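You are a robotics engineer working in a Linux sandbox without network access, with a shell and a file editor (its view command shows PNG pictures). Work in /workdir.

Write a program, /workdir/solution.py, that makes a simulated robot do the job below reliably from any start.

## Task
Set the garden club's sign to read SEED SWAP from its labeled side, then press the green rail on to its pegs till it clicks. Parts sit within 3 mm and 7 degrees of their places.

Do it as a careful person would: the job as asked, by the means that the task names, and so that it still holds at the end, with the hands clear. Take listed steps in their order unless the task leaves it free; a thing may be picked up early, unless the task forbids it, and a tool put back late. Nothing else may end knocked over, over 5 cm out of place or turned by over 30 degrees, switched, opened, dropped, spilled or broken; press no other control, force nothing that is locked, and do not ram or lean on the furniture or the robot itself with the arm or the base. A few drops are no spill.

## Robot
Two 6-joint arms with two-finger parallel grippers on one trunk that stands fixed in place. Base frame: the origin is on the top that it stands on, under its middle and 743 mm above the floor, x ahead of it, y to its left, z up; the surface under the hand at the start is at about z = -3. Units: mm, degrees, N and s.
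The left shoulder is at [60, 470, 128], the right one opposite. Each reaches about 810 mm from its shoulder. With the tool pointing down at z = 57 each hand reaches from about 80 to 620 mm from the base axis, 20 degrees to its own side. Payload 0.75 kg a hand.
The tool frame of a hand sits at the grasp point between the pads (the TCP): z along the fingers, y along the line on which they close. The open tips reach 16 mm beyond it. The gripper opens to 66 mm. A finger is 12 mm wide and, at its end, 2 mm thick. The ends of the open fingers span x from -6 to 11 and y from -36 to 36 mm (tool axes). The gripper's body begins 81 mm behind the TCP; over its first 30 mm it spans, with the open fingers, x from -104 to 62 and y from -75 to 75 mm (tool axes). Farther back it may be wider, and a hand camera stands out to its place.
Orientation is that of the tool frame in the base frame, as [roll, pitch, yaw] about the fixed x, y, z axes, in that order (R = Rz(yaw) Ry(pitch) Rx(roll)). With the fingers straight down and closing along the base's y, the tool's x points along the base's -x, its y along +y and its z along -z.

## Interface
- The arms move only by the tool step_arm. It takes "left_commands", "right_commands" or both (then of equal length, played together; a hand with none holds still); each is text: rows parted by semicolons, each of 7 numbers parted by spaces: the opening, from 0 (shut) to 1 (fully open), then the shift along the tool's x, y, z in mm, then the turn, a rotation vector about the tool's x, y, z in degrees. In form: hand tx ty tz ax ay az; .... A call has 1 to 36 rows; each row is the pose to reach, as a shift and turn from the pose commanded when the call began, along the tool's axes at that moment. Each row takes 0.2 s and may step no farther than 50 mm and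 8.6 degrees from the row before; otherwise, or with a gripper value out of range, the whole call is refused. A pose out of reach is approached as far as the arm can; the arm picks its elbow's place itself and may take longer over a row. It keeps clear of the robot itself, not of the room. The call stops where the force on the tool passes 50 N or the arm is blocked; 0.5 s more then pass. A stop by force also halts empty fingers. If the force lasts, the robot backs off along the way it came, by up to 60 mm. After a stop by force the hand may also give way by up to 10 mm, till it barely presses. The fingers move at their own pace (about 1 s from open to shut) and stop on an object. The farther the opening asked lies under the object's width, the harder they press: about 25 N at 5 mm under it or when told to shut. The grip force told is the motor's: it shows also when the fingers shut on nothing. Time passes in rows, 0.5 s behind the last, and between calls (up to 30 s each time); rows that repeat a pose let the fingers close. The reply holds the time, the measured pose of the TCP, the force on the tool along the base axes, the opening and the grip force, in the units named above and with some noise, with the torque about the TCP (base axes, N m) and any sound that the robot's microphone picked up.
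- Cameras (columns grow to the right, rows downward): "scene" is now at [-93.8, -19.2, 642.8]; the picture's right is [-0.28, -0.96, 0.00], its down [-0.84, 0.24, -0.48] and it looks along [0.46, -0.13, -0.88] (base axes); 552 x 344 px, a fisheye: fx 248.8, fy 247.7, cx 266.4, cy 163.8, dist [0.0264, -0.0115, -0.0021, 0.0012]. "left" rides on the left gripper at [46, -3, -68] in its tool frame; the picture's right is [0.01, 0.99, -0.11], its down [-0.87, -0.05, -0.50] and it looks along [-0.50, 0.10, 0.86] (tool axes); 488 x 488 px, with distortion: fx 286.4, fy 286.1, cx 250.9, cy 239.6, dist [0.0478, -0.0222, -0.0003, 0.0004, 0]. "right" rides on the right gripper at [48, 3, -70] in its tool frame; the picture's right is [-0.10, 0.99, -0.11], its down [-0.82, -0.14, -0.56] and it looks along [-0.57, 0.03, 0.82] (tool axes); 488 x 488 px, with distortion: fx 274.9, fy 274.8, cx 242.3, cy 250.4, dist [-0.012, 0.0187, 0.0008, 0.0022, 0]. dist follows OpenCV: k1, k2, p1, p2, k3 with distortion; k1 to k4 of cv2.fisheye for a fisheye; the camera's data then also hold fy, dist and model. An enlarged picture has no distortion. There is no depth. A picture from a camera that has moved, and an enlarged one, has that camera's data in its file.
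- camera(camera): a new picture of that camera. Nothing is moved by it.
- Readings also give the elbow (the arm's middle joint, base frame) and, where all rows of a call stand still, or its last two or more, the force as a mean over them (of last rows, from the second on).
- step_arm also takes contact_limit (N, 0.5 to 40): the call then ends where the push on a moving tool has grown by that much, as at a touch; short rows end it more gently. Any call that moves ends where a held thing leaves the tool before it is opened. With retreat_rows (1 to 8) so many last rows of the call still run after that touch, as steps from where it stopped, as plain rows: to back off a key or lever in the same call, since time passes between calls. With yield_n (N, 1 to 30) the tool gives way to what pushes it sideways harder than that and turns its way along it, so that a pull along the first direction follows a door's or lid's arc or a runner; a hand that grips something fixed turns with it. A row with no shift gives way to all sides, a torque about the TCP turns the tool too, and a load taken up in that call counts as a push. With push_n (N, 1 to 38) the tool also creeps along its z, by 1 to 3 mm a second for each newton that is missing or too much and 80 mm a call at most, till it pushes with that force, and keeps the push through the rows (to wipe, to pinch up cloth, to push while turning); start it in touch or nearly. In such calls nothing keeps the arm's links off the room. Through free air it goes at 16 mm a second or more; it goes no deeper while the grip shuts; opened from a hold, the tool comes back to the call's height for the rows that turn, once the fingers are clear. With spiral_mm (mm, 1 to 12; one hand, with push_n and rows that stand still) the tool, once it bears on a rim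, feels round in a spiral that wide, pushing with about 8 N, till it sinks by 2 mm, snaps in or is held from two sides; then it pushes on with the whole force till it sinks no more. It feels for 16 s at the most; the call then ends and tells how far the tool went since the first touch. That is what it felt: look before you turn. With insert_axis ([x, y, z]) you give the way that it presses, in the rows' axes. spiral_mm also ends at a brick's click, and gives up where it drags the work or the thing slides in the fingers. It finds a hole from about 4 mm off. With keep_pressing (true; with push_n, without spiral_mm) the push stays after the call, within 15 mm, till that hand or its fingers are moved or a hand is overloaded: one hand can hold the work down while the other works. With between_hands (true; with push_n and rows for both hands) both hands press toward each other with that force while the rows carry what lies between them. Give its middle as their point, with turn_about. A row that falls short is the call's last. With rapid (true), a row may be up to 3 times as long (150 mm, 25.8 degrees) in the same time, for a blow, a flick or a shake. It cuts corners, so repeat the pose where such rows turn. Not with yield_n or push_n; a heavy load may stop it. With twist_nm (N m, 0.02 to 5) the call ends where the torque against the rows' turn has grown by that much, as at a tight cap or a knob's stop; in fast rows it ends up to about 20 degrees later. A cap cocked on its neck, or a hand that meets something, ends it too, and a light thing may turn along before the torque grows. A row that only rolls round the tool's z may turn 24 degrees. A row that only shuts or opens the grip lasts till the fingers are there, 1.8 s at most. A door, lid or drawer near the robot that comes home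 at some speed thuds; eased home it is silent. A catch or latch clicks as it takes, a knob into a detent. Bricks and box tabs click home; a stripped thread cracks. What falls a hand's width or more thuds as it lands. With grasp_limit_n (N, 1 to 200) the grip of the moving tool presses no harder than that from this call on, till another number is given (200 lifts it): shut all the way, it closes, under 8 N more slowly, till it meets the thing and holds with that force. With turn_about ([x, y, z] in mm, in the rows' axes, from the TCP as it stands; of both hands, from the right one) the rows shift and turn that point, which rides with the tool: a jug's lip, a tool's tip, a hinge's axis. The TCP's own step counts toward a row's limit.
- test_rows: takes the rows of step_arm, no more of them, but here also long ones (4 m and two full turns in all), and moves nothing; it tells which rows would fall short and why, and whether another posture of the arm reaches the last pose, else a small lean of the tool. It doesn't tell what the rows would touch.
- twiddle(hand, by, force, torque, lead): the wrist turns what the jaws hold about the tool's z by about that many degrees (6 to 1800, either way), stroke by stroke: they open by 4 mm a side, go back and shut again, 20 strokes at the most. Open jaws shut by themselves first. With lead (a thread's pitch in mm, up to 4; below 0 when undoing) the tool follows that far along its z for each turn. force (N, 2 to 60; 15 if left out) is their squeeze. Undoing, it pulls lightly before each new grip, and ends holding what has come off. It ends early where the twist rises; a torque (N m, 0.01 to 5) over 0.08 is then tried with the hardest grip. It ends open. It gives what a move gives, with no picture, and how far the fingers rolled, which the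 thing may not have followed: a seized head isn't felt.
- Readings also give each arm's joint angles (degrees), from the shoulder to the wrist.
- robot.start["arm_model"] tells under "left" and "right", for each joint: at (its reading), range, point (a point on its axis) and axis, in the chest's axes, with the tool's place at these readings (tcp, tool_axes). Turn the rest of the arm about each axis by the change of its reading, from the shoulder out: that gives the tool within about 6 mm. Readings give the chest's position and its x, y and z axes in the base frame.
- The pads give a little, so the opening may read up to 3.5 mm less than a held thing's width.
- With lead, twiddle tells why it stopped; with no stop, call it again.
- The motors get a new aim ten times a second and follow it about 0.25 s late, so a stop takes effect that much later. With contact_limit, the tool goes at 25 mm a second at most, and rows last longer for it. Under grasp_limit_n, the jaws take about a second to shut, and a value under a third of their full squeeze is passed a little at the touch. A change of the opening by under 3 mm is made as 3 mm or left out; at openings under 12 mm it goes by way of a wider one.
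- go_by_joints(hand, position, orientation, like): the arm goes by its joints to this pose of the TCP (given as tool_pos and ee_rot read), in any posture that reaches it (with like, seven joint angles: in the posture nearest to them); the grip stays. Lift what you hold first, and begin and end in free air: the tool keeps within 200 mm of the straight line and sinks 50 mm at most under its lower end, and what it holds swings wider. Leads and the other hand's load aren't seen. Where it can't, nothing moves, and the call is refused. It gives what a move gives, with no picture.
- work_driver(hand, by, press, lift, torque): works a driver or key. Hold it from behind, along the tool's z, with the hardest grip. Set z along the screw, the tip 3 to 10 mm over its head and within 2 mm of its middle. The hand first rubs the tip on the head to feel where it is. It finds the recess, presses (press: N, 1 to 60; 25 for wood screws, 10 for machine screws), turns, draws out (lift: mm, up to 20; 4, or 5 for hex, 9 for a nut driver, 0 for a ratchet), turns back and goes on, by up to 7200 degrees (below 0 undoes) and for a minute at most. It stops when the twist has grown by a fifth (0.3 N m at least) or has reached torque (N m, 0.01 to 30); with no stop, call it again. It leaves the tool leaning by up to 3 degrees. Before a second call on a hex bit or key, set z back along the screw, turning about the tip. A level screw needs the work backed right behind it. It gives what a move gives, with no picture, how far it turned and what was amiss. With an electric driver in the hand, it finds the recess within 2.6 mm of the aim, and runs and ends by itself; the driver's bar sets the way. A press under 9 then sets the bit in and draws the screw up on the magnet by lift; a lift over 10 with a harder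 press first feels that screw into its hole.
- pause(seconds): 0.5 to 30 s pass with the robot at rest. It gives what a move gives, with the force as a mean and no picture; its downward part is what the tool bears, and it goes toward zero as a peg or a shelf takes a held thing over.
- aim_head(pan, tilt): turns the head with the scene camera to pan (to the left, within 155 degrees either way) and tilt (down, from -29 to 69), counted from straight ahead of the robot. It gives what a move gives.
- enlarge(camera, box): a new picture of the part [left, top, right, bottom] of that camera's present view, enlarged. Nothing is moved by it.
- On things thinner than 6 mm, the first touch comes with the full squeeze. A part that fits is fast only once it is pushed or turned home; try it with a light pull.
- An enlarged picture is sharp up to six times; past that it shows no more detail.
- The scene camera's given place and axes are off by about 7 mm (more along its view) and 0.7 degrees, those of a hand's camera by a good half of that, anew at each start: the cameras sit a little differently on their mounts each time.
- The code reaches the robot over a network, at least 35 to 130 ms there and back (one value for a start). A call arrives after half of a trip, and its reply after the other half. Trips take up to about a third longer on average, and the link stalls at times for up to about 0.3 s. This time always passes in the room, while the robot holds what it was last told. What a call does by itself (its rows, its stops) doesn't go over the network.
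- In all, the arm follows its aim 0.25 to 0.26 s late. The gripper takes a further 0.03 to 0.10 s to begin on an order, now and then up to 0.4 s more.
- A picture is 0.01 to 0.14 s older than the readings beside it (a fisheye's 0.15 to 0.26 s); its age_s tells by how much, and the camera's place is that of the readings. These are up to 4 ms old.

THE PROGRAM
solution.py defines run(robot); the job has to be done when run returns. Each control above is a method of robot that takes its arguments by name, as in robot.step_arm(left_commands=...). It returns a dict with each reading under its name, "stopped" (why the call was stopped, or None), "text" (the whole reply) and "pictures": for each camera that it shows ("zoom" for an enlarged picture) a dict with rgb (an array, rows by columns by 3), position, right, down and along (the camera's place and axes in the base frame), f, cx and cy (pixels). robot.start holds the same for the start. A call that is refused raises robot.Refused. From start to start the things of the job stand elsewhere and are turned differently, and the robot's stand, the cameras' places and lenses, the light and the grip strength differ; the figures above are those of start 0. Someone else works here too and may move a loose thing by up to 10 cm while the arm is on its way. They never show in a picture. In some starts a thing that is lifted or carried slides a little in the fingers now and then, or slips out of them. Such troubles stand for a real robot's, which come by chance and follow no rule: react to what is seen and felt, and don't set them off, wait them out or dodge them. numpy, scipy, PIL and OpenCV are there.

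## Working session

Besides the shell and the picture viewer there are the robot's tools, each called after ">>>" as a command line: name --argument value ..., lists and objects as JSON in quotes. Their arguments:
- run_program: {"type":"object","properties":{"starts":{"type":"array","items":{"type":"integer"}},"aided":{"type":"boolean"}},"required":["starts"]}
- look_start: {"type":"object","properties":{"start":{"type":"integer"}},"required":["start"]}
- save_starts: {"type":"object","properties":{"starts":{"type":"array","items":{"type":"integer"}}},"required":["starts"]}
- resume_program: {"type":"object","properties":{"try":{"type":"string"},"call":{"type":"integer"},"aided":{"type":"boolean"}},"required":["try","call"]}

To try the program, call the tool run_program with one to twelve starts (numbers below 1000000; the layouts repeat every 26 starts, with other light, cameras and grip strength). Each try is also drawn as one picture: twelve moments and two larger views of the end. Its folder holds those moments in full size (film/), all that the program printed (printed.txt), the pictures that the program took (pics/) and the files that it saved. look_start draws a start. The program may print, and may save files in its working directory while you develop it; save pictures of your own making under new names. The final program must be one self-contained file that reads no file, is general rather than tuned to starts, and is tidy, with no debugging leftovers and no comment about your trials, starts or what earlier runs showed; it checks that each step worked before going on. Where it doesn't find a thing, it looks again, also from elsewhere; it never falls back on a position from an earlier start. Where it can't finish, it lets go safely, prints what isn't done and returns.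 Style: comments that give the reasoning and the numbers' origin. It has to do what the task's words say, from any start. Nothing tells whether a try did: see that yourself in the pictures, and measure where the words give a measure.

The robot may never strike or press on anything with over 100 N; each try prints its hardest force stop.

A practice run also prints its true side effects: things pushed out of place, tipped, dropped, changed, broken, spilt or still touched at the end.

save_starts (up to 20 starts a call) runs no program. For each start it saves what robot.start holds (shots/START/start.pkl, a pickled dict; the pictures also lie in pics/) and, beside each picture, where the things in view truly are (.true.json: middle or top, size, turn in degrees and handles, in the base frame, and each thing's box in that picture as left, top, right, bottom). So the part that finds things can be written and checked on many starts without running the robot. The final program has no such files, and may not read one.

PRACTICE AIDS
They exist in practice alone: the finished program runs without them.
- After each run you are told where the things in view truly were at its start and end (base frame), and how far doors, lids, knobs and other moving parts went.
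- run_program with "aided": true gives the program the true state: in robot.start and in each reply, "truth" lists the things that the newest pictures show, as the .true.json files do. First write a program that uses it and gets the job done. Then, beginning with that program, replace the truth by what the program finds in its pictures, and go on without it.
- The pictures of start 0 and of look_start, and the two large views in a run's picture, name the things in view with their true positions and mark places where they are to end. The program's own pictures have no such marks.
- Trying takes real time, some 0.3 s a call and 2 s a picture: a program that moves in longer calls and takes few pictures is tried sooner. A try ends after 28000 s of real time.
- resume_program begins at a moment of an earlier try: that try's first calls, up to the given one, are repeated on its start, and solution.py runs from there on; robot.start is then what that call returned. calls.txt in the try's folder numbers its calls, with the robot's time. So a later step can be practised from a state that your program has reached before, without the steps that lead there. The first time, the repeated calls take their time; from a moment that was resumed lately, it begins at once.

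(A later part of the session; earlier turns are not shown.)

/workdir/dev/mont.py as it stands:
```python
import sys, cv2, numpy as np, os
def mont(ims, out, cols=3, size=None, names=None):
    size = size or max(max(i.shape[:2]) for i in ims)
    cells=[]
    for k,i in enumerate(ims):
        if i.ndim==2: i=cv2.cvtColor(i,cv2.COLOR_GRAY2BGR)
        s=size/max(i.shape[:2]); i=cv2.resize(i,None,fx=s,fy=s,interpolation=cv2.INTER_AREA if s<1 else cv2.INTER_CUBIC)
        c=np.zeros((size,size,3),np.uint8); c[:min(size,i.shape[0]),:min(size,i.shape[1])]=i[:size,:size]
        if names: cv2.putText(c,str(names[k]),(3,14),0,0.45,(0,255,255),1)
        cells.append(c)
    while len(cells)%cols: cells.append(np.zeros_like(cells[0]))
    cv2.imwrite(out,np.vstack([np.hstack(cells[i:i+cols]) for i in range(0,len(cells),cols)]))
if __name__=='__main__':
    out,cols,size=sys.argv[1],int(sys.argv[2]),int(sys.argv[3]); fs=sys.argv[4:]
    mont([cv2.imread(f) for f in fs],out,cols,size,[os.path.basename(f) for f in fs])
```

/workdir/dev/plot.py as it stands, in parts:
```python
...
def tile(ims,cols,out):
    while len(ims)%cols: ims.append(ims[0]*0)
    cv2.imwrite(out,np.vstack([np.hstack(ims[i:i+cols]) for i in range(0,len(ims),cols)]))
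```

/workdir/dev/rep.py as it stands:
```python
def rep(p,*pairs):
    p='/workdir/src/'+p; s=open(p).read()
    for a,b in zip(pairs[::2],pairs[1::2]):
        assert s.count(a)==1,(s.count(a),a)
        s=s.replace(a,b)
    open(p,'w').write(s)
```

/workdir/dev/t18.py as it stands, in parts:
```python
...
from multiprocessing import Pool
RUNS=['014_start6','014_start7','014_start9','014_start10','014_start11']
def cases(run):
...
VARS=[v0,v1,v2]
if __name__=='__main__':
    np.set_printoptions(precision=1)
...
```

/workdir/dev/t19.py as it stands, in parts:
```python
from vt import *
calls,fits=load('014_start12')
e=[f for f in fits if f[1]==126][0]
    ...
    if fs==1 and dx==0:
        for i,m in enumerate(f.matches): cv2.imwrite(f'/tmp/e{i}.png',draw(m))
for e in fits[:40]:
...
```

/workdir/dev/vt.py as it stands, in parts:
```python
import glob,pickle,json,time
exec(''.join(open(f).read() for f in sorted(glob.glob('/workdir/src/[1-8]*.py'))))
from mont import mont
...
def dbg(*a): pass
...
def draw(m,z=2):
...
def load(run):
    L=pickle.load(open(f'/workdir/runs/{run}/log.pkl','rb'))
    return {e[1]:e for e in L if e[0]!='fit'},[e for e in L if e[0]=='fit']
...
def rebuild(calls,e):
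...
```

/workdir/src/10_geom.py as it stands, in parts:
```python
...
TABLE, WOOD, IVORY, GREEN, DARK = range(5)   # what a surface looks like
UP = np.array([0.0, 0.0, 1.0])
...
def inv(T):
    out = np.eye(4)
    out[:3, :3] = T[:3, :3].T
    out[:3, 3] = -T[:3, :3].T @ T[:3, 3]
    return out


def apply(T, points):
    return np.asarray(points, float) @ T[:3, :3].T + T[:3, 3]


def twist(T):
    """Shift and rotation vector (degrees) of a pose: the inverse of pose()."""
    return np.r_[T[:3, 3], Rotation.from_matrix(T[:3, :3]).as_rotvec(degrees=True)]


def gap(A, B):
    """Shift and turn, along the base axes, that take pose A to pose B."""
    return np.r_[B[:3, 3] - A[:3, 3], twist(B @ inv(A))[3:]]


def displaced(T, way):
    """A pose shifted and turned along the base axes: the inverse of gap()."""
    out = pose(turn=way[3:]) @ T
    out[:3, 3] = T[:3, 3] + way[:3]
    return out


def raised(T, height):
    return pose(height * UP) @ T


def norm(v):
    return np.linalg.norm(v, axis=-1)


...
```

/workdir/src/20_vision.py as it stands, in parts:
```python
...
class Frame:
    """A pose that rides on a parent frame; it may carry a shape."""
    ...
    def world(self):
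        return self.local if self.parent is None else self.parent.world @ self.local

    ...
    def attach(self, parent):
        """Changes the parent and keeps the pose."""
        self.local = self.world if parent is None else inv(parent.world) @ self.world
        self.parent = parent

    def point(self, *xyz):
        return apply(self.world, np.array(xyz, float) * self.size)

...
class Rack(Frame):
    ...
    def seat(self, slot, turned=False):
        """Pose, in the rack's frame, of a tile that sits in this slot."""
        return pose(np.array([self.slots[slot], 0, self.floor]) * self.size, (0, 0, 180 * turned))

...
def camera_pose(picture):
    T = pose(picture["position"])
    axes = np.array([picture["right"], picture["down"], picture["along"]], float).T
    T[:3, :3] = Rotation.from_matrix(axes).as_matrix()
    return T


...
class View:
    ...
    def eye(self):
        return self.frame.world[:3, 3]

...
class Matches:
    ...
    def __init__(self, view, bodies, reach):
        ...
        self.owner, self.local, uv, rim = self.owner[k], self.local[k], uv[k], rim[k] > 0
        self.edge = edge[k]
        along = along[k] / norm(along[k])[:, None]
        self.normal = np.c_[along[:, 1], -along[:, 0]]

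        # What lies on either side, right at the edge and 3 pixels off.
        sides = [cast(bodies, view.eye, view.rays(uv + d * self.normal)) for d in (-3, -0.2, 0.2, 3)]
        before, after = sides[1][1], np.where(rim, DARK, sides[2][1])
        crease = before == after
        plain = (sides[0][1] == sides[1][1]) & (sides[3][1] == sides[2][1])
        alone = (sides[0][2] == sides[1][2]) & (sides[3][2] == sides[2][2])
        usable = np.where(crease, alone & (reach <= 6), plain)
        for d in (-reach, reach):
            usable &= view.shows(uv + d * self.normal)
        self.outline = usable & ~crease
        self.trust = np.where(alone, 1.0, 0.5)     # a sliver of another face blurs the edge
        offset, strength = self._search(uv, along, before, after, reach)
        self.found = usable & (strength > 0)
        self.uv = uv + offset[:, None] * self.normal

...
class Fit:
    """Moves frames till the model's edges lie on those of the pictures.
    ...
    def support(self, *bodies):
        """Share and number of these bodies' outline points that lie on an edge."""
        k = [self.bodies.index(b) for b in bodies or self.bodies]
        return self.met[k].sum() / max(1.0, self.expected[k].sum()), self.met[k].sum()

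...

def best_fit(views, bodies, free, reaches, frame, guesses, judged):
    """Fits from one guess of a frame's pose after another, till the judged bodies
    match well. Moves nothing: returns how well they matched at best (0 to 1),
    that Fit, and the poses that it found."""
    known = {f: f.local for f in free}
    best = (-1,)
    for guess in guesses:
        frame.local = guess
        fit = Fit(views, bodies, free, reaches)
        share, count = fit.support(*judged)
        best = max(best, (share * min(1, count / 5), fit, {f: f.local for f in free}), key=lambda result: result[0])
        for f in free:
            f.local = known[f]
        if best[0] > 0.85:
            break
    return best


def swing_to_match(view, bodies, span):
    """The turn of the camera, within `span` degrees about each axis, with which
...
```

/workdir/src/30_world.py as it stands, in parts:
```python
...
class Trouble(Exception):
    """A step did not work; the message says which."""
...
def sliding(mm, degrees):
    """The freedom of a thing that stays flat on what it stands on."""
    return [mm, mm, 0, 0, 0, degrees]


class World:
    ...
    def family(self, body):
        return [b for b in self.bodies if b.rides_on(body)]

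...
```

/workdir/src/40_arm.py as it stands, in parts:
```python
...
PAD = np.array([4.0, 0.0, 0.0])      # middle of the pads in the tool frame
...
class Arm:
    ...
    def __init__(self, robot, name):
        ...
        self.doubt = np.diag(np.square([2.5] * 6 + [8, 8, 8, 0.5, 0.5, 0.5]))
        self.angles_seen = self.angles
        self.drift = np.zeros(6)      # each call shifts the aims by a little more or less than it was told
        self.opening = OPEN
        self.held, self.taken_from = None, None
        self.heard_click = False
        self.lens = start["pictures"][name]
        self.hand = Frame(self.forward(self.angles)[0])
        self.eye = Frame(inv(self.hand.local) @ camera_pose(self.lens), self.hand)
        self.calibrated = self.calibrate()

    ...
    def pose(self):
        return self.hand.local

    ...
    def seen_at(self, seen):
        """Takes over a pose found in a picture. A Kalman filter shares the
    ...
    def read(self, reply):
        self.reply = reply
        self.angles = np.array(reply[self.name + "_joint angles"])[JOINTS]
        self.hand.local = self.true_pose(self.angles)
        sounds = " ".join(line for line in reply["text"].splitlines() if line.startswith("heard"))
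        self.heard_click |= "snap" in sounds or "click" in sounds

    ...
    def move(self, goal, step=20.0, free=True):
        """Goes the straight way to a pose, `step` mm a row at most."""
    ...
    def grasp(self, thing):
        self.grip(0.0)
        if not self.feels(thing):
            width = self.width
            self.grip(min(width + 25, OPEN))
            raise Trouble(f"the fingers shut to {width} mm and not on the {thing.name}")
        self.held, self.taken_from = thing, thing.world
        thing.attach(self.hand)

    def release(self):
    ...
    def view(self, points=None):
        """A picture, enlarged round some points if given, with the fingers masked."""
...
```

```bash
cd /workdir && cp -r src /tmp/src014 && cat dev/rep.py && cd dev && python3 - <<'E'
from rep import rep
rep('40_arm.py','''        self.eye = Frame(inv(self.hand.local) @ camera_pose(self.lens), self.hand)
''','''        self.pads = Frame(pose(PAD), self.hand)      # what is held rides on this, and slides with it
        self.eye = Frame(inv(self.hand.local) @ camera_pose(self.lens), self.hand)
''','''        thing.attach(self.hand)
''','''        self.pads.local = pose(PAD)
        thing.attach(self.pads)

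    def holding(self, goal):
        """The tool's pose with which the held thing has that pose."""
        return goal @ inv(self.held.world) @ self.pose
''')
E
cat > ../src/45_look.py <<'E'
# -------------------------------------------------- looking with a hand camera
# How far a held tile may shift from one picture to the next, and how far when
# it has slid. The pads leave it free only in the plane between them.
IN_HAND = [0.3, 0.1, 0.3, 0.3, 1.5, 0.3]
SLID = [4.0, 0.3, 4.0, 0.5, 6.0, 0.5]
SLIDES = [pose(PAD + [x, 0, z], (0, turn, 0))
          for x, z, turn in sorted(product((0, -5, 5), (0, 5, -5, 10), (0, -6, 6, -14, 14)), key=norm)]


def look(world, arm, anchor, zoom=None, after_travel=False, loose=None):
    """Finds the hand's true pose against one thing, the anchor, and that of a
    tile in the hand; returns the Fit. `zoom` gives points to enlarge in a
    second picture, `loose` more things whose poses are to be found."""
    loose = {**({arm.pads: IN_HAND} if arm.held in world.tiles else {}), **(loose or {})}
    views = [arm.view()] + ([] if zoom is None else [arm.view(np.array(zoom))])
    # The other things help, but are known only to the scene camera's 2 mm; tiles have play in their slots.
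    free = {body: sliding(2, 0.5) for body in world.bars if body is not anchor}
    free.update({tile: [0.3, 0.3, 0, 0.5, 0, 1] for tile in world.tiles if tile.parent in world.racks})
    free.update({**loose, arm.hand: [8, 8, 8, 3, 3, 3] if after_travel else [3, 3, 3, 0.7, 0.7, 0.7]})
    turns, shifts, reaches = [arm.pose], [(0, 0), (-4, 0), (4, 0)], (12, 6, 3, 3)
    if after_travel:
        turns.append(arm.eye.world @ pose(turn=swing_to_match(views[0], world.bodies, 8)) @ inv(arm.eye.local))
        # One edge is easily taken for the next, so there are more guesses along the row and in height.
        shifts = [(0, 0), (-7, 0), (7, 0), (0, -10), (0, 10), (-14, 0), (14, 0), (0, -20), (0, 20), (-21, 0), (21, 0)]
        reaches = (20, 10, 5, 3, 3)
    guesses = [pose(anchor.world[:3, 0] * along + UP * up) @ T for (along, up), T in product(shifts, turns)]
    share, fit, found = best_fit(views, world.bodies, free, reaches, arm.hand, guesses, world.family(anchor))
    if share < 0.55:
        raise Trouble(f"the {arm.name} hand's camera doesn't find the {anchor.name} where it was")
    arm.seen_at(found[arm.hand])
    if arm.held in world.tiles and fit.support(arm.held)[0] < 0.6:      # it has slid, if another pose matches far better
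        share, _, slid = best_fit(views, world.bodies, {arm.pads: SLID}, reaches, arm.pads, SLIDES, [arm.held])
        dbg('SLID?', fit.support(arm.held), share, twist(inv(arm.pads.local) @ slid[arm.pads]))
        if share > 0.85:
            found.update(slid)
    for body in loose:
        body.local = found[body]
    return fit


E
cat > bench.py <<'E'
# open-loop replay of the hand-camera estimator on logged tile moves; variants are text patches of the source
import sys,os,re,glob,pickle,time
os.environ['OMP_NUM_THREADS']=os.environ['OPENBLAS_NUM_THREADS']='1'
import numpy as np, cv2
cv2.setNumThreads(1)
from multiprocessing import Pool
RUNS={'014_start6':320,'014_start7':480,'014_start9':420,'014_start10':350,'014_start11':390,'014_start12':280,'013_start3':999,'013_start1':208}
def replay(job):
    run,hi,patch,slide=job
    src=open('/workdir/dev/vt.py').read(); code=''.join(open(f).read() for f in sorted(glob.glob('/workdir/src/[1-8]*.py')))
    for a,b in zip(patch[::2],patch[1::2]):
        assert a in code,a; code=code.replace(a,b)
    G={'CODE':code}; exec(re.sub(r"exec\(''.join.*","exec(CODE)",src),G); globals().update({k:v for k,v in G.items() if not k.startswith('__')})
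    calls,fits=load(run); first={}
    for e in fits: first.setdefault(e[1],e)
    tags={int(m[1]):m[2] for l in open(f'/workdir/runs/{run}/printed.txt') if (m:=re.match(r'\[(\d+)\] (low|sunk|mid|seated|pick)',l))}
    out=[]; carry=None; corr=None; T={}; surveyed={}
    for n in sorted(k for k in calls if 0<k<=hi):
        for t in calls[n][3].get('truth',[]):
            if 'tile' not in t['name']: T[t['name'],t['centre'][1]>0]=t
        if -n not in calls or n not in first: continue
        L=calls[-n][2]; views,B,free=rebuild(calls,first[n]); anchor=B[L['anchor']]
        if not isinstance(anchor,Rack): continue
        class A: pass
        class W(World):
            def __init__(s): pass
        w=W(); w.stand,w.racks,w.rail,w.tiles=B[0],B[:3],B[3],B[4:]
        a=A(); a.name=L['arm']; a.eye=views[0].frame; a.hand=a.eye.parent; it=iter(views); a.view=lambda *p:next(it)
        A.pose=property(lambda s:s.hand.local); a.seen_at=lambda P:setattr(a.hand,'local',P)
        travel=free[a.hand][0]>5
        a.hand.local=L['before'] if travel or corr is None else displaced(L['before'],corr)
        a.held=next((t for t in w.tiles if not isinstance(t.parent,Rack)),None); a.pads=Frame(pose(PAD),a.hand); loose={}
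        for t in w.tiles:
            if t is not a.held:
                t.local=t.parent.seat(t.slot,t.turned)
                if tags.get(n)=='seated' and norm(t.point(0,0,54)-apply(a.pose,PAD))<15: loose[t]=G.get('SETTLING',[0.5,0.5,5,1,1,1])
        if a.held:
            t=a.held
            if carry is None:
                P=inv(anchor.world)@t.world; k=int(np.argmin(abs(np.array(anchor.slots)*t.size-P[0,3])))
                carry=(pose(PAD),inv(a.pads.world)@anchor.world@anchor.seat(k,P[0,0]<0)); loose[a.pads]=G.get('GRASPED',[0.7,0.7,0.3,0.5,0.5,1]); tags[n]='grasp'
            elif travel:
                tags[n]='travel'
                if slide: carry=(carry[0],pose([slide[0],0,slide[1]],(0,slide[2],0))@carry[1])
            a.pads.local,t.parent,t.local=carry[0],a.pads,carry[1]
        else: carry=None
        t0=time.process_time()
        try: f=look(w,a,anchor,[0] if len(views)>1 else None,travel,loose)
        except Trouble: out.append((run,n,'FAIL',np.zeros(9))); corr=None; continue
        corr=gap(L['after'],a.pose); t=a.held or next(iter(loose),None)
        if a.held: carry=(a.pads.local,t.local)
        if t is None: continue
        TT=[x for k in (n,n-1) for x in calls[k][3].get('truth',[]) if 'tile' in x['name']]; c=t.point(0,0,32)
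        tt=min(TT,key=lambda x:norm(x['centre']-c)); rk=min((x for x in T.values() if anchor.name in x['name']),key=lambda x:norm(x['centre']-anchor.point(0,0,0)))
        d=np.array(tt['centre'])-[*rk['centre'][:2],rk['centre'][2]-rk['size'][2]/2]
        err=apply(inv(anchor.world),c)-anchor.world[:3,:3].T@d
        ft=twist(inv(anchor.world)@t.world)[:3]; ft[0]-=min(np.array(anchor.slots)*t.size,key=lambda x:abs(x-ft[0])); ft[2]-=anchor.dims[2]*t.size
        out.append((run,n,tags.get(n,'?')+anchor.name[0],np.r_[err,ft,f.support(*w.family(anchor))[0],f.support(t)[0],time.process_time()-t0]))
        if os.environ.get('DRAW')==f'{run}:{n}':
            for i,m in enumerate(f.matches): cv2.imwrite(f'/tmp/e{i}.png',draw(m))
    return out
def bench(name,*patch,slide=None,worst=8,runs=None):
    with Pool(2) as p: R=p.map(replay,[(r,h,patch,slide) for r,h in RUNS.items() if not runs or r in runs],1)
    rows=[]
    for o in R:
        S=np.array([r[3] for r in o if r[2].endswith('s')]); med=np.median(S[:,:3],0)
        for r in o:
            if r[2].endswith('s'): r[3][:3]-=med
            else: r[3][2]-=med[2]
            rows.append(r)
    print('==',name,'fails',[(r[0][-7:],r[1]) for r in rows if r[2]=='FAIL'],'cpu %.2f'%np.mean([r[3][8] for r in rows]))
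    for tag in ('travels','mids','lows','sunks','seateds'):
        S=np.array([r[3] for r in rows if r[2]==tag]); I=S[S[:,5]<-3]
        print('  %-8s n=%3d x rms %.2f >1.3: %2d | z rms %.2f >2: %2d | sup %.2f (min %.2f) %.2f (min %.2f)'%(tag,len(S),np.sqrt(np.mean(S[:,0]**2)),(abs(S[:,0])>1.3).sum(),np.sqrt(np.mean(S[:,2]**2)),(abs(S[:,2])>2).sum(),S[:,6].mean(),S[:,6].min(),S[:,7].mean(),S[:,7].min()),'| inside y rms %.2f'%np.sqrt(np.mean(I[:,4]**2)) if len(I) else '')
    bad=sorted(rows,key=lambda r:-max(abs(r[3][0])*1.5,abs(r[3][2])))[:worst]
    print('  ','; '.join('%s:%d %s x%.1f z%.1f'%(r[0][2:3]+'_'+r[0][9:],r[1],r[2],r[3][0],r[3][2]) for r in bad),flush=True)
    return rows
if __name__=='__main__': bench('current')
E
time python3 - <<'E'
from bench import *
bench('pads tight')
E
```

```text
def rep(p,*pairs):
    p='/workdir/src/'+p; s=open(p).read()
    for a,b in zip(pairs[::2],pairs[1::2]):
        assert s.count(a)==1,(s.count(a),a)
        s=s.replace(a,b)
    open(p,'w').write(s)
== pads tight fails [('start12', 148), ('start12', 169), ('start12', 247), ('start12', 259), ('start12', 265), ('start12', 268), ('start12', 271), ('start12', 274), ('start12', 277)] cpu 0.23
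  travels  n= 60 x rms 1.53 >1.3: 22 | z rms 2.03 >2: 11 | sup 0.97 (min 0.89) 0.96 (min 0.52) 
  mids     n= 62 x rms 1.46 >1.3: 22 | z rms 1.86 >2:  8 | sup 0.97 (min 0.91) 0.97 (min 0.73) 
  lows     n=219 x rms 2.50 >1.3: 69 | z rms 1.37 >2: 14 | sup 0.92 (min 0.74) 0.97 (min 0.69) 
  sunks    n=140 x rms 2.45 >1.3: 46 | z rms 1.53 >2: 10 | sup 0.89 (min 0.66) 0.97 (min 0.72) | inside y rms 0.29
  seateds  n= 58 x rms 1.58 >1.3: 22 | z rms 0.80 >2:  3 | sup 0.92 (min 0.77) 0.92 (min 0.42) | inside y rms 0.24
   4_12:166 sunkh x7.6 z-112.8; 4_12:280 lowh x2.0 z-109.0; 4_12:256 sunkh x-1.0 z-108.9; 4_12:250 lowh x0.1 z-108.3; 4_12:163 lowh x-48.9 z-96.4; 4_12:160 lowh x-48.1 z-96.3; 4_12:154 lowh x-52.0 z-96.3; 4_12:145 lowh x-54.0 z-96.2
real	2m5.643s
user	3m25.342s
sys	0m1.330s
```

```bash
cd /workdir/dev && sed -i "s|anchor.world\[:3,:3\].T@d$|anchor.world[:3,:3].T@d*anchor.size*anchor.dims[0]/rk['size'][0]|; s/'014_start12':280/'014_start12':234/; s/        if -n not in calls or n not in first: continue/        if -n not in calls or n not in first or (run=='014_start12' and 127<n<190): continue/" bench.py && time python3 - <<'E'
from bench import *
bench('pads tight',worst=14)
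bench('pads loose','IN_HAND = [0.3, 0.1, 0.3, 0.3, 1.5, 0.3]','IN_HAND = [1, 0.3, 1, 0.5, 2, 0.5]',worst=14)
E
```

```text
== pads tight fails [] cpu 0.13
  travels  n= 60 x rms 0.51 >1.3:  2 | z rms 1.83 >2:  7 | sup 0.97 (min 0.89) 0.96 (min 0.52) 
  mids     n= 62 x rms 0.52 >1.3:  2 | z rms 1.79 >2:  7 | sup 0.97 (min 0.91) 0.97 (min 0.73) 
  lows     n=219 x rms 2.64 >1.3: 15 | z rms 1.36 >2: 15 | sup 0.92 (min 0.74) 0.97 (min 0.69) 
  sunks    n=140 x rms 2.35 >1.3: 10 | z rms 1.47 >2: 11 | sup 0.89 (min 0.66) 0.97 (min 0.72) | inside y rms 0.29
  seateds  n= 58 x rms 0.82 >1.3:  5 | z rms 0.83 >2:  3 | sup 0.92 (min 0.77) 0.92 (min 0.42) | inside y rms 0.24
   4_7:459 sunks x-14.4 z-0.3; 4_7:462 lows x-13.3 z0.1; 4_7:477 sunks x-12.9 z-0.4; 4_7:432 lows x-12.2 z-0.4; 4_7:438 lows x-11.3 z0.3; 4_7:450 sunks x-11.2 z-0.3; 4_7:468 sunks x-10.7 z-0.4; 4_7:435 sunks x-10.6 z-0.2; 4_7:456 lows x-10.3 z0.2; 4_7:429 lows x-10.2 z-0.4; 4_7:447 lows x-10.1 z-0.0; 4_7:471 lows x-10.1 z0.0; 4_7:474 lows x-10.0 z0.0; 4_7:465 lows x-9.9 z-0.3
== pads loose fails [] cpu 0.13
  travels  n= 60 x rms 0.57 >1.3:  3 | z rms 1.84 >2:  6 | sup 0.98 (min 0.89) 0.98 (min 0.77) 
  mids     n= 62 x rms 0.54 >1.3:  1 | z rms 1.70 >2:  6 | sup 0.97 (min 0.90) 0.97 (min 0.71) 
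  lows     n=219 x rms 1.02 >1.3:  4 | z rms 0.99 >2: 12 | sup 0.92 (min 0.74) 0.97 (min 0.73) 
  sunks    n=140 x rms 1.36 >1.3: 15 | z rms 1.05 >2:  9 | sup 0.89 (min 0.64) 0.98 (min 0.74) | inside y rms 0.31
  seateds  n= 58 x rms 0.77 >1.3:  4 | z rms 0.57 >2:  1 | sup 0.92 (min 0.80) 0.93 (min 0.52) | inside y rms 0.22
   4_7:477 sunks x-12.8 z-0.1; 4_7:423 lows x-8.4 z0.1; 4_7:474 lows x-7.9 z0.3; 4_7:426 lows x-7.1 z-0.1; 4_6:218 travels x-1.4 z9.3; 4_6:220 mids x-1.2 z9.1; 4_6:252 travels x-0.6 z6.7; 4_6:254 mids x-0.9 z6.6; 4_6:266 sunks x0.4 z5.5; 4_9:70 sunks x-3.6 z-1.7; 4_12:87 sunks x3.6 z-0.8; 4_6:183 travels x-0.7 z5.0; 4_6:263 sunks x-0.3 z5.0; 4_9:73 sunks x-3.2 z-2.6
real	2m18.186s
user	4m24.405s
sys	0m2.301s
```

```bash
cd /workdir && R=runs/014_start6; python3 dev/mont.py /tmp/m.png 3 620 $R/fit_213.jpg $R/fit_218.jpg $R/fit_220.jpg $R/fit_222.jpg $R/fit_252.jpg $R/fit_265.jpg; grep -E "^\[(2[0-7][0-9])\] look" $R/printed.txt | cut -c1-150 | sed 's/look . \[[^]]*\]//' | head -30
```

```text
[200]  0.93 57 x1 [0.2 -0.1 -0.5 -0.2 0 0.2] 0.98 19
[204]  0.90 127 x1 [0.2 0.3 -0 0.2 -0.6 -0.1] 0.98 39
[207]  0.89 64 x1
[209]  0.97 62 x1
[211]  0.93 62 x1
[214]  0.87 50 x2 [-0.3 -0.3 0.4 -0.2 0.1 0.2] 1.00 19
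[218]  0.97 28 x1 [-1.4 -0.1 0.9 -0 -0.3 0.1] 0.75 14
[220]  1.00 24 x1 [-1.2 0 -1.8 0 0.3 -0] 0.71 13
[223]  0.81 62 x3 [1.3 0.2 -2.4 0.1 -0.5 -0.1] 0.99 34
[226]  0.83 60 x3 [-0.1 0 0.2 -0 0.1 0.1] 0.98 33
[229]  0.80 51 x3 [-0 -0.1 -0 -0.2 -0.1 0.1] 0.97 19
[232]  0.79 51 x3 [-0 0 -0 0 -0 -0.] 0.98 19
[236]  0.90 148 x1 [-0.6 0.1 0.7 -0.1 0.4 0.3] 0.97 38
[241]  0.92 71 x1
[243]  0.94 85 x1
[245]  0.96 76 x1
[248]  0.93 79 x1 [0.5 0.4 -0 0.6 -0.1 -0.3] 0.95 28
[252]  1.00 36 x1 [-1.7 -0.2 -1.4 -0.1 1.3 0.2] 0.83 15
[254]  0.97 47 x1 [0.5 -0.1 -2.2 -0.2 -1.1 0.2] 0.90 18
[257]  0.91 99 x1 [0.3 0.2 -1.1 0.2 0.3 -0.2] 1.00 32
[260]  0.89 89 x1 [0 0 -0.1 0 0 0] 1.00 32
[263]  0.89 76 x1 [-0.6 -0 -0.8 -0 0.7 0] 0.99 23
[266]  0.88 83 x1 [-0 0 -0.1 -0 0 0.1] 0.96 23
[270]  0.88 149 x1 [-0.7 0.1 0.4 -0.2 0.4 -0.1] 0.98 39
[273]  0.95 38 x1
[275]  0.87 44 x2
[277]  0.97 51 x1
```

View /tmp/m.png

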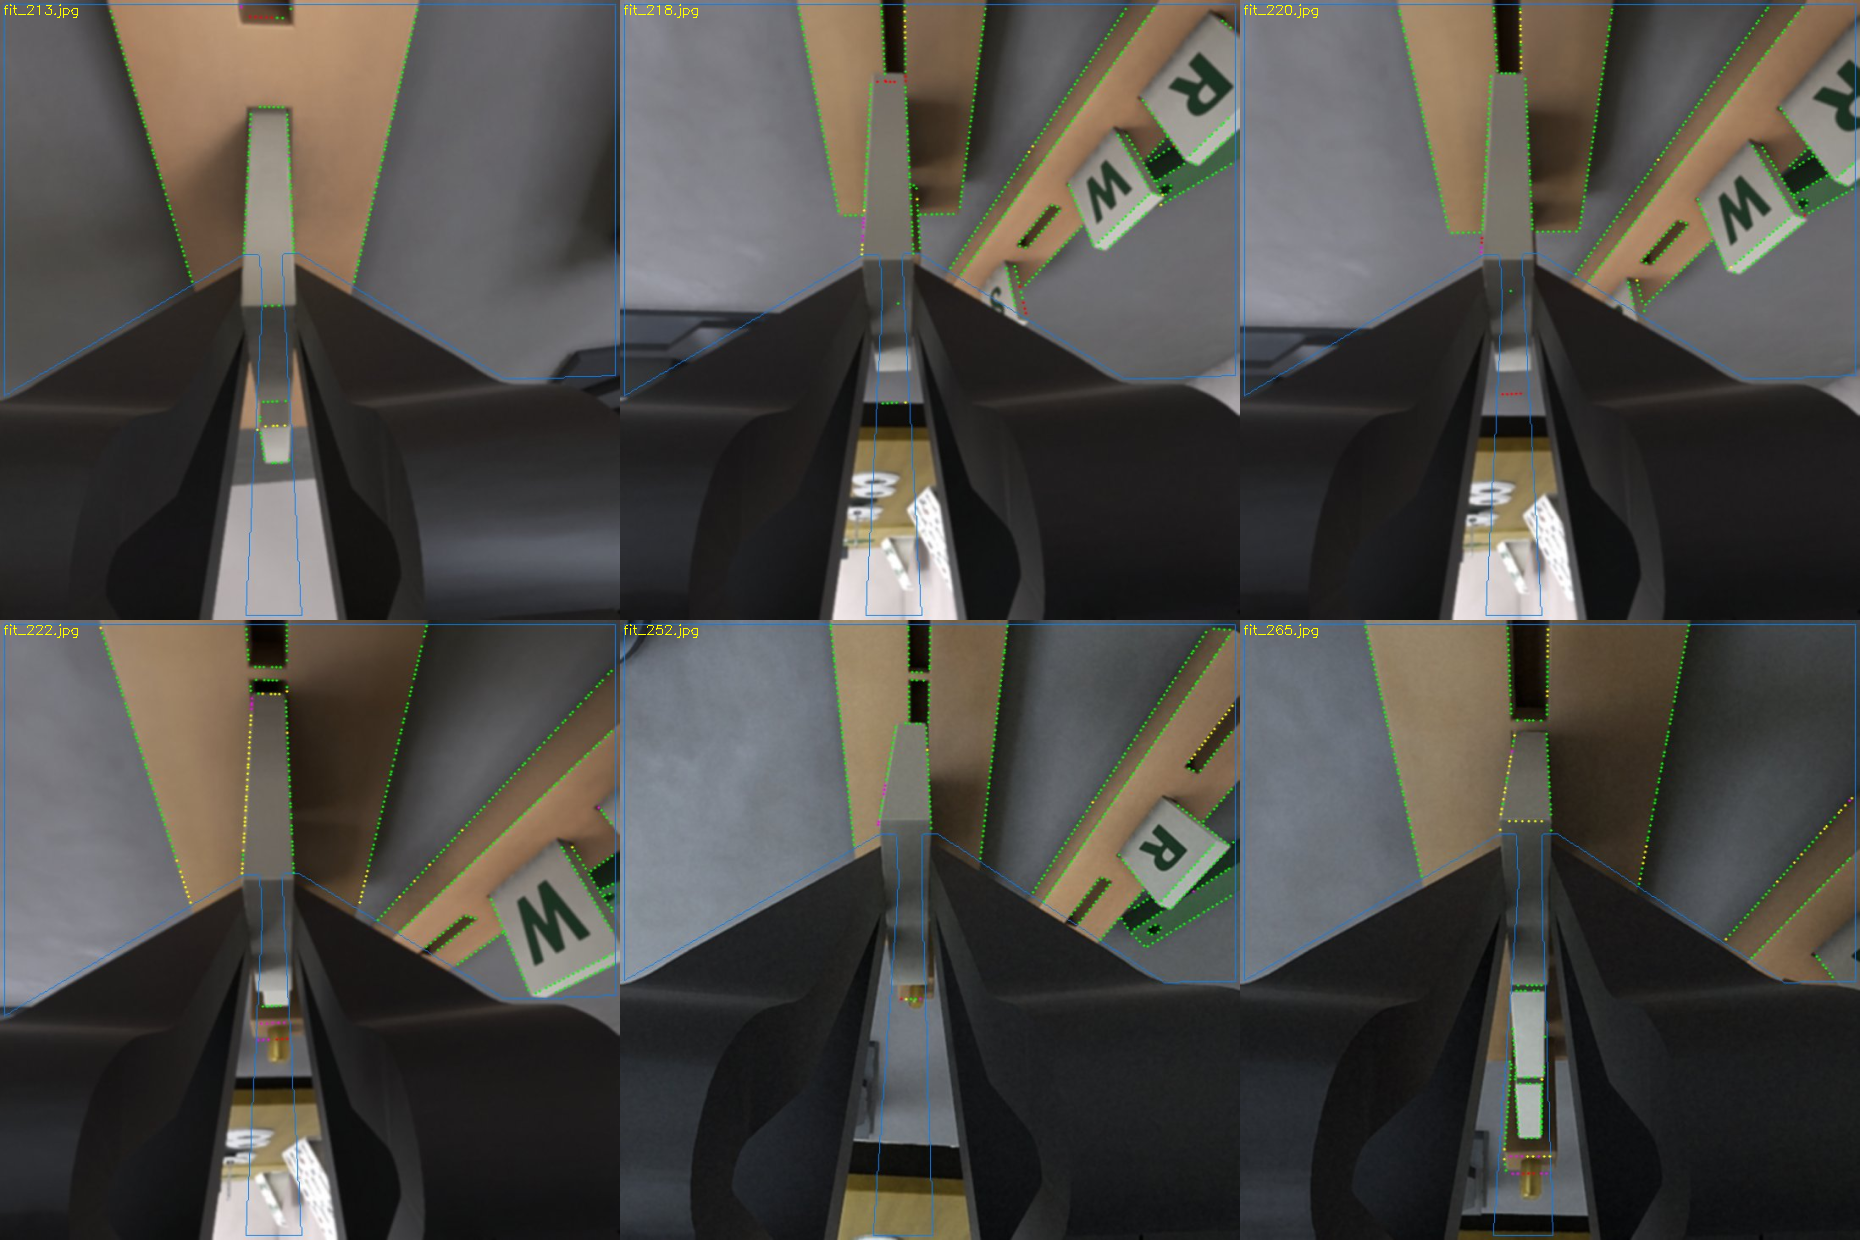

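```bash
cd /workdir/dev && python3 - <<'E'
from rep import rep
rep('20_vision.py','''        crease = before == after
''','''        crease = (before == after) & (before != IVORY)     # a tile's faces differ well in shade
''','''        usable = np.where(crease, alone & (reach <= 6), plain)
''','''        usable = np.where(before == after, alone, plain) & ~(crease & (reach > 6))
''')
rep('45_look.py','''SLID = [4.0, 0.3, 4.0, 0.5, 6.0, 0.5]
SLIDES = [pose(PAD + [x, 0, z], (0, turn, 0))
          for x, z, turn in sorted(product((0, -5, 5), (0, 5, -5, 10), (0, -6, 6, -14, 14)), key=norm)]
''','''SLID = [1.0, 0.1, 3.0, 0.3, 3.0, 0.3]
SLIDES = sorted(product((-4, -2, 0, 2, 4, 6, 8, 10, 13), (0, -5, 5)), key=lambda slide: (abs(slide[1]), abs(slide[0])))
''','''    if arm.held in world.tiles and fit.support(arm.held)[0] < 0.6:      # it has slid, if another pose matches far better
        share, _, slid = best_fit(views, world.bodies, {arm.pads: SLID}, reaches, arm.pads, SLIDES, [arm.held])
        dbg('SLID?', fit.support(arm.held), share, twist(inv(arm.pads.local) @ slid[arm.pads]))
        if share > 0.85:
''','''    if arm.held in world.tiles and fit.support(arm.held)[0] < 0.85:      # it has slid, if another pose matches far better
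        guesses = [inv(arm.pose) @ raised(arm.pads.world, -down) @ pose(turn=(0, turn, 0)) for down, turn in SLIDES]
        share, _, slid = best_fit(views, world.bodies, {arm.pads: SLID}, (8, 4, 3), arm.pads, guesses, [arm.held], 0.95)
        if share > max(0.8, fit.support(arm.held)[0] + 0.1):
            dbg('SLID', '%.2f %.2f' % (fit.support(arm.held)[0], share), twist(inv(arm.pads.local) @ slid[arm.pads]))
''')
rep('20_vision.py','guesses, judged):','guesses, judged, enough=0.85):','if best[0] > 0.85:','if best[0] > enough:')
E
sed -i "s|^    calls,fits=load(run); first={}|    G['dbg']=lambda *x: os.environ.get('V') and print(run,n,*x)\n&|" bench.py; time V=1 python3 - <<'E'
from bench import *
bench('ivory creases',worst=14)
E
```

```text
014_start7 33 SLID 0.64 1.00 [-0.05 -0.04  4.18 -0.26 -0.25 -0.18]
014_start7 91 SLID 0.73 1.00 [ 0.03 -0.02  3.14 -0.3  -0.35 -0.07]
014_start7 228 SLID 0.83 0.94 [-0.43 -0.07  1.36 -0.15  0.48 -0.18]
014_start7 277 SLID 0.85 1.00 [-0.01 -0.02  2.64 -0.06 -0.5  -0.03]
014_start10 101 SLID 0.78 1.00 [-0.26 -0.02  0.24 -0.   -0.24 -0.04]
014_start10 249 SLID 0.78 1.00 [ 0.13  0.02  0.36  0.01 -4.72  0.02]
014_start10 258 SLID 0.81 0.94 [ 0.03  0.05  0.03 -0.31 -0.4   0.19]
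014_start6 53 SLID 0.80 0.97 [-0.18 -0.01  0.93 -0.04  0.76 -0.  ]
014_start6 126 SLID 0.84 1.00 [-0.08 -0.    0.86 -0.06  0.82  0.02]
014_start6 183 SLID 0.74 1.00 [ 0.41 -0.09  4.19  0.04  0.19 -0.19]
014_start6 218 SLID 0.75 0.99 [ 3.74  0.01  7.06  0.11 -1.57 -0.14]
014_start6 252 SLID 0.67 0.98 [ 0.33 -0.13  5.78  0.22  0.69 -0.4 ]
014_start6 280 SLID 0.75 0.90 [-0.61 -0.02  3.15 -0.26  2.67 -0.02]
014_start6 284 SLID 0.73 1.00 [ 0.52 -0.02 -3.    0.3  -2.64 -0.09]
014_start9 62 SLID 0.59 0.91 [ 2.97  0.23 -8.81 -0.34 -1.72  0.25]
014_start9 96 SLID 0.80 0.98 [-0.02  0.06  3.01 -0.27 -0.81 -0.03]
014_start11 165 SLID 0.79 0.98 [ 0.72  0.14 -0.66  0.34  0.1   0.45]
013_start3 50 SLID 0.75 0.86 [ 0.44 -0.01 -0.77  0.39 -0.02 -0.04]
013_start3 53 SLID 0.79 0.93 [-0.16  0.01  0.21 -0.14  0.03 -0.01]
013_start3 59 SLID 0.83 0.99 [-0.65  0.09  1.07  0.18 -0.14  0.24]
013_start3 82 SLID 0.79 0.97 [ 0.23  0.02  2.29 -0.26  0.93  0.05]
013_start3 116 SLID 0.81 0.95 [-0.9  -0.24  3.6  -0.41  1.07 -0.5 ]
013_start3 255 SLID 0.84 0.99 [-0.13  0.    0.92  0.01  0.91 -0.  ]
013_start3 323 SLID 0.69 0.86 [ 0.21  0.05 -1.89 -0.07 -2.21  0.13]
013_start3 329 SLID 0.78 0.88 [-0.1   0.01  2.29  0.09  2.77  0.05]
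== ivory creases fails [] cpu 0.24
  travels  n= 60 x rms 0.54 >1.3:  2 | z rms 1.33 >2:  2 | sup 0.97 (min 0.85) 0.92 (min 0.59) 
  mids     n= 62 x rms 0.59 >1.3:  3 | z rms 1.26 >2:  2 | sup 0.97 (min 0.88) 0.95 (min 0.60) 
  lows     n=219 x rms 0.81 >1.3:  3 | z rms 0.91 >2:  3 | sup 0.92 (min 0.77) 0.93 (min 0.63) 
  sunks    n=140 x rms 1.33 >1.3: 11 | z rms 1.25 >2:  4 | sup 0.90 (min 0.63) 0.94 (min 0.51) | inside y rms 0.29
  seateds  n= 58 x rms 0.74 >1.3:  4 | z rms 1.30 >2:  2 | sup 0.92 (min 0.79) 0.92 (min 0.65) | inside y rms 0.22
   4_7:477 sunks x-12.7 z-0.1; 4_7:474 lows x-9.4 z0.4; 4_9:67 lows x-1.9 z9.4; 4_9:70 sunks x-2.0 z9.4; 4_9:62 travels x-2.0 z9.3; 4_9:73 sunks x-1.8 z9.2; 3_3:163 seateds x-2.6 z9.0; 4_9:64 mids x-2.2 z8.6; 4_7:468 sunks x-4.9 z-0.0; 4_7:471 lows x-3.6 z0.3; 3_1:134 seateds x2.7 z-0.7; 4_10:249 grasps x2.6 z-0.7; 4_12:126 seateds x2.5 z2.5; 4_9:87 grasph x-2.4 z-0.3
real	1m41.489s
user	3m12.743s
sys	0m1.760s
```

```bash
cd /workdir/dev && cat > show.py <<'E'
import sys,os,shutil
from bench import *
from mont import mont
fs=[]
for a in sys.argv[1:]:
    run,n=a.split(':'); os.environ['DRAW']=a
    for i in (0,1):
        if os.path.exists(f'/tmp/e{i}.png'): os.remove(f'/tmp/e{i}.png')
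    o=replay((run,int(n),(),None)); print([(r[1],r[2],r[3][[0,2,6,7]].round(1).tolist()) for r in o[-3:]])
    for i in (0,1):
        if os.path.exists(f'/tmp/e{i}.png'): fs.append(f'/tmp/{run[-2:]}_{n}_{i}.png'); shutil.move(f'/tmp/e{i}.png',fs[-1])
os.system('python3 mont.py /tmp/m.png 3 600 '+' '.join(fs))
E
python3 show.py 014_start9:62 014_start7:474 013_start3:163
```

```text
[(48, 'seateds', [0.9, -0.4, 0.9, 0.9]), (58, 'grasph', [0.2, -0.0, 1.0, 0.4]), (62, 'travels', [-1.8, 9.4, 1.0, 0.6])]
[(468, 'sunks', [-5.2, 0.7, 0.8, 1.0]), (471, 'lows', [-3.9, 1.1, 0.9, 1.0]), (474, 'lows', [-9.7, 1.1, 0.9, 1.0])]
[(156, 'sunks', [-0.1, -0.2, 0.9, 0.9]), (159, 'sunks', [0.3, -0.0, 1.0, 0.8]), (163, 'seateds', [-2.0, 9.3, 0.8, 0.7])]
```

View /tmp/m.png

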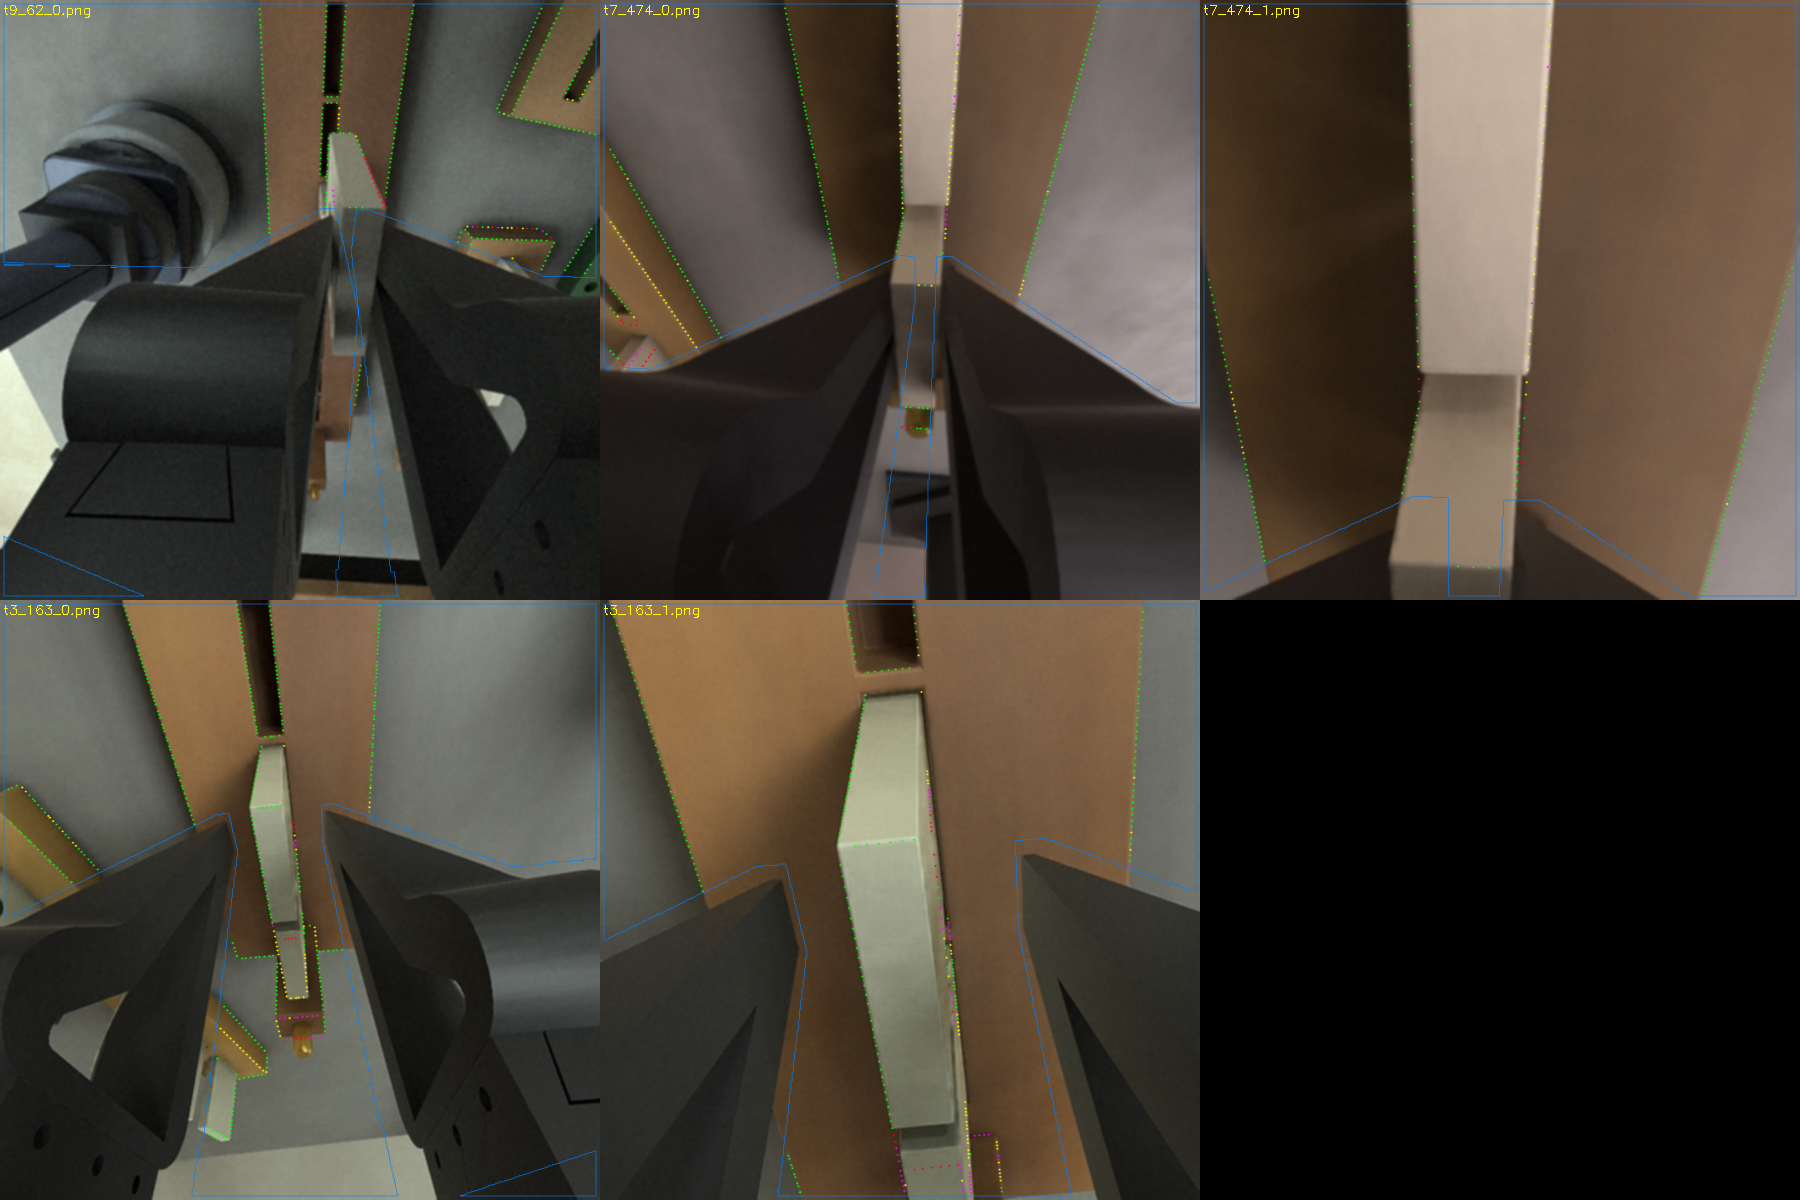

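```bash
cd /workdir/dev && python3 - <<'E'
from vt import *
for run in ('014_start9','014_start12','014_start7','014_start6','014_start10','014_start11','013_start3','013_start1'):
    calls,fits=load(run)
    print(run,[(e[1],round(float(e[2]['support'][0]),2)) for e in fits[:60] if e[2]['n']==1][::3],end=' ')
    for h in ('left','right'):
        w=[calls[n][3][h+'_gripper_width'] for n in calls if n>0 and calls[n][0]=='step_arm' and h+'_commands' in calls[n][2]]
        w=[x for x in w if 2<x<12]; print(h,calls[0][3][h+'_gripper_width'],np.percentile(w,[0,50,100]) if w else '',end=' ')
    print()
E
R=../runs/014_start9; python3 mont.py /tmp/m.png 3 600 $R/fit_001.jpg $R/fit_002.jpg $R/fit_055.jpg $R/fit_057.jpg $R/fit_058.jpg $R/fit_066.jpg; grep -E "^\[(5[0-9]|6[0-7])\]" $R/printed.txt | cut -c1-140
```

```text
014_start9 [(1, 1.0), (1, 1.0), (1, 1.0), (2, 1.0), (2, 1.0)] left 66.0 [6.9 6.9 6.9] right 66.0 [6.9 6.9 6.9] 
014_start12 [(1, 1.0), (1, 1.0), (1, 1.0), (2, 0.26), (2, 1.0)] left 66.0 [7.1 7.1 7.1] right 66.0 [7.1 7.1 7.1] 
014_start7 [(1, 0.98), (1, 0.98), (1, 0.98), (2, 0.93), (2, 0.93)] left 66.1 [6.7 6.7 6.7] right 66.1 [6.7 6.7 6.7] 
014_start6 [(1, 0.98), (1, 0.98), (1, 0.43), (2, 0.9), (2, 0.9)] left 66.1 [7.3 7.3 7.3] right 66.1 [7.3 7.3 7.3] 
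014_start10 [(1, 1.0), (1, 1.0), (1, 1.0), (2, 1.0), (2, 0.39)] left 66.1 [2.3 7.2 7.2] right 66.1 [7.2 7.2 7.2] 
014_start11 [(1, 0.98), (1, 0.98), (1, 0.98), (2, 0.93), (2, 0.39)] left 66.1 [6.7 6.7 6.7] right 66.1 [6.7 6.7 6.7] 
013_start3 [(1, 1.0), (1, 1.0), (1, 1.0), (2, 1.0), (2, 1.0)] left 66.0 [6.5 6.5 6.5] right 66.0 [6.5 6.5 6.5] 
013_start1 [(1, 1.0), (1, 1.0), (1, 1.0), (2, 0.36), (2, 0.95)] left 66.0 [6.5 6.5 6.5] right 66.0 [6.2 6.5 6.5] 
[51] look l [-1.6 -6.8 -2.2 0.5 0 0.1] 0.99 81 x1
[53] look l [0.9 -0.8 0.3 -0.1 -0.3 0] 0.98 87 x1
[55] look l [0.8 -0.1 -0.2 0.1 0 -0.1] 0.95 82 x1
[55] pick off [0.88 -0.76 0.54] [-0.01 -0.08 0.16]
[58] look l [-0.4 0.3 0.1 -0 0.1 0.1] 0.80 38 x3 [0.6 0.9 -0 -0.9 -0.3 -0.8] 1.00 14
[62] look l [1.2 1.7 -2.3 0.1 -0.2 -0] 1.00 36 x1 [-0.1 0.1 -0.3 0.1 0.3 -0] 1.00 14
[64] look l [0.2 -0.6 0.3 0.1 -0.1 0.1] 1.00 39 x1 [0 0.1 -0.3 0.1 0.1 -0] 1.00 14
[64] mid [0.71 -0.23 76.66 0.23 0.08 -0.08]
[67] look l [-0.7 -0.1 0.8 -0 -0.2 -0.1] 0.96 66 x1 [0.3 0.4 -1.2 -0.1 0.3 0.2] 0.97 28
[67] low [0.18 -0.16 4.66 0.04 0.43 0.15]
```

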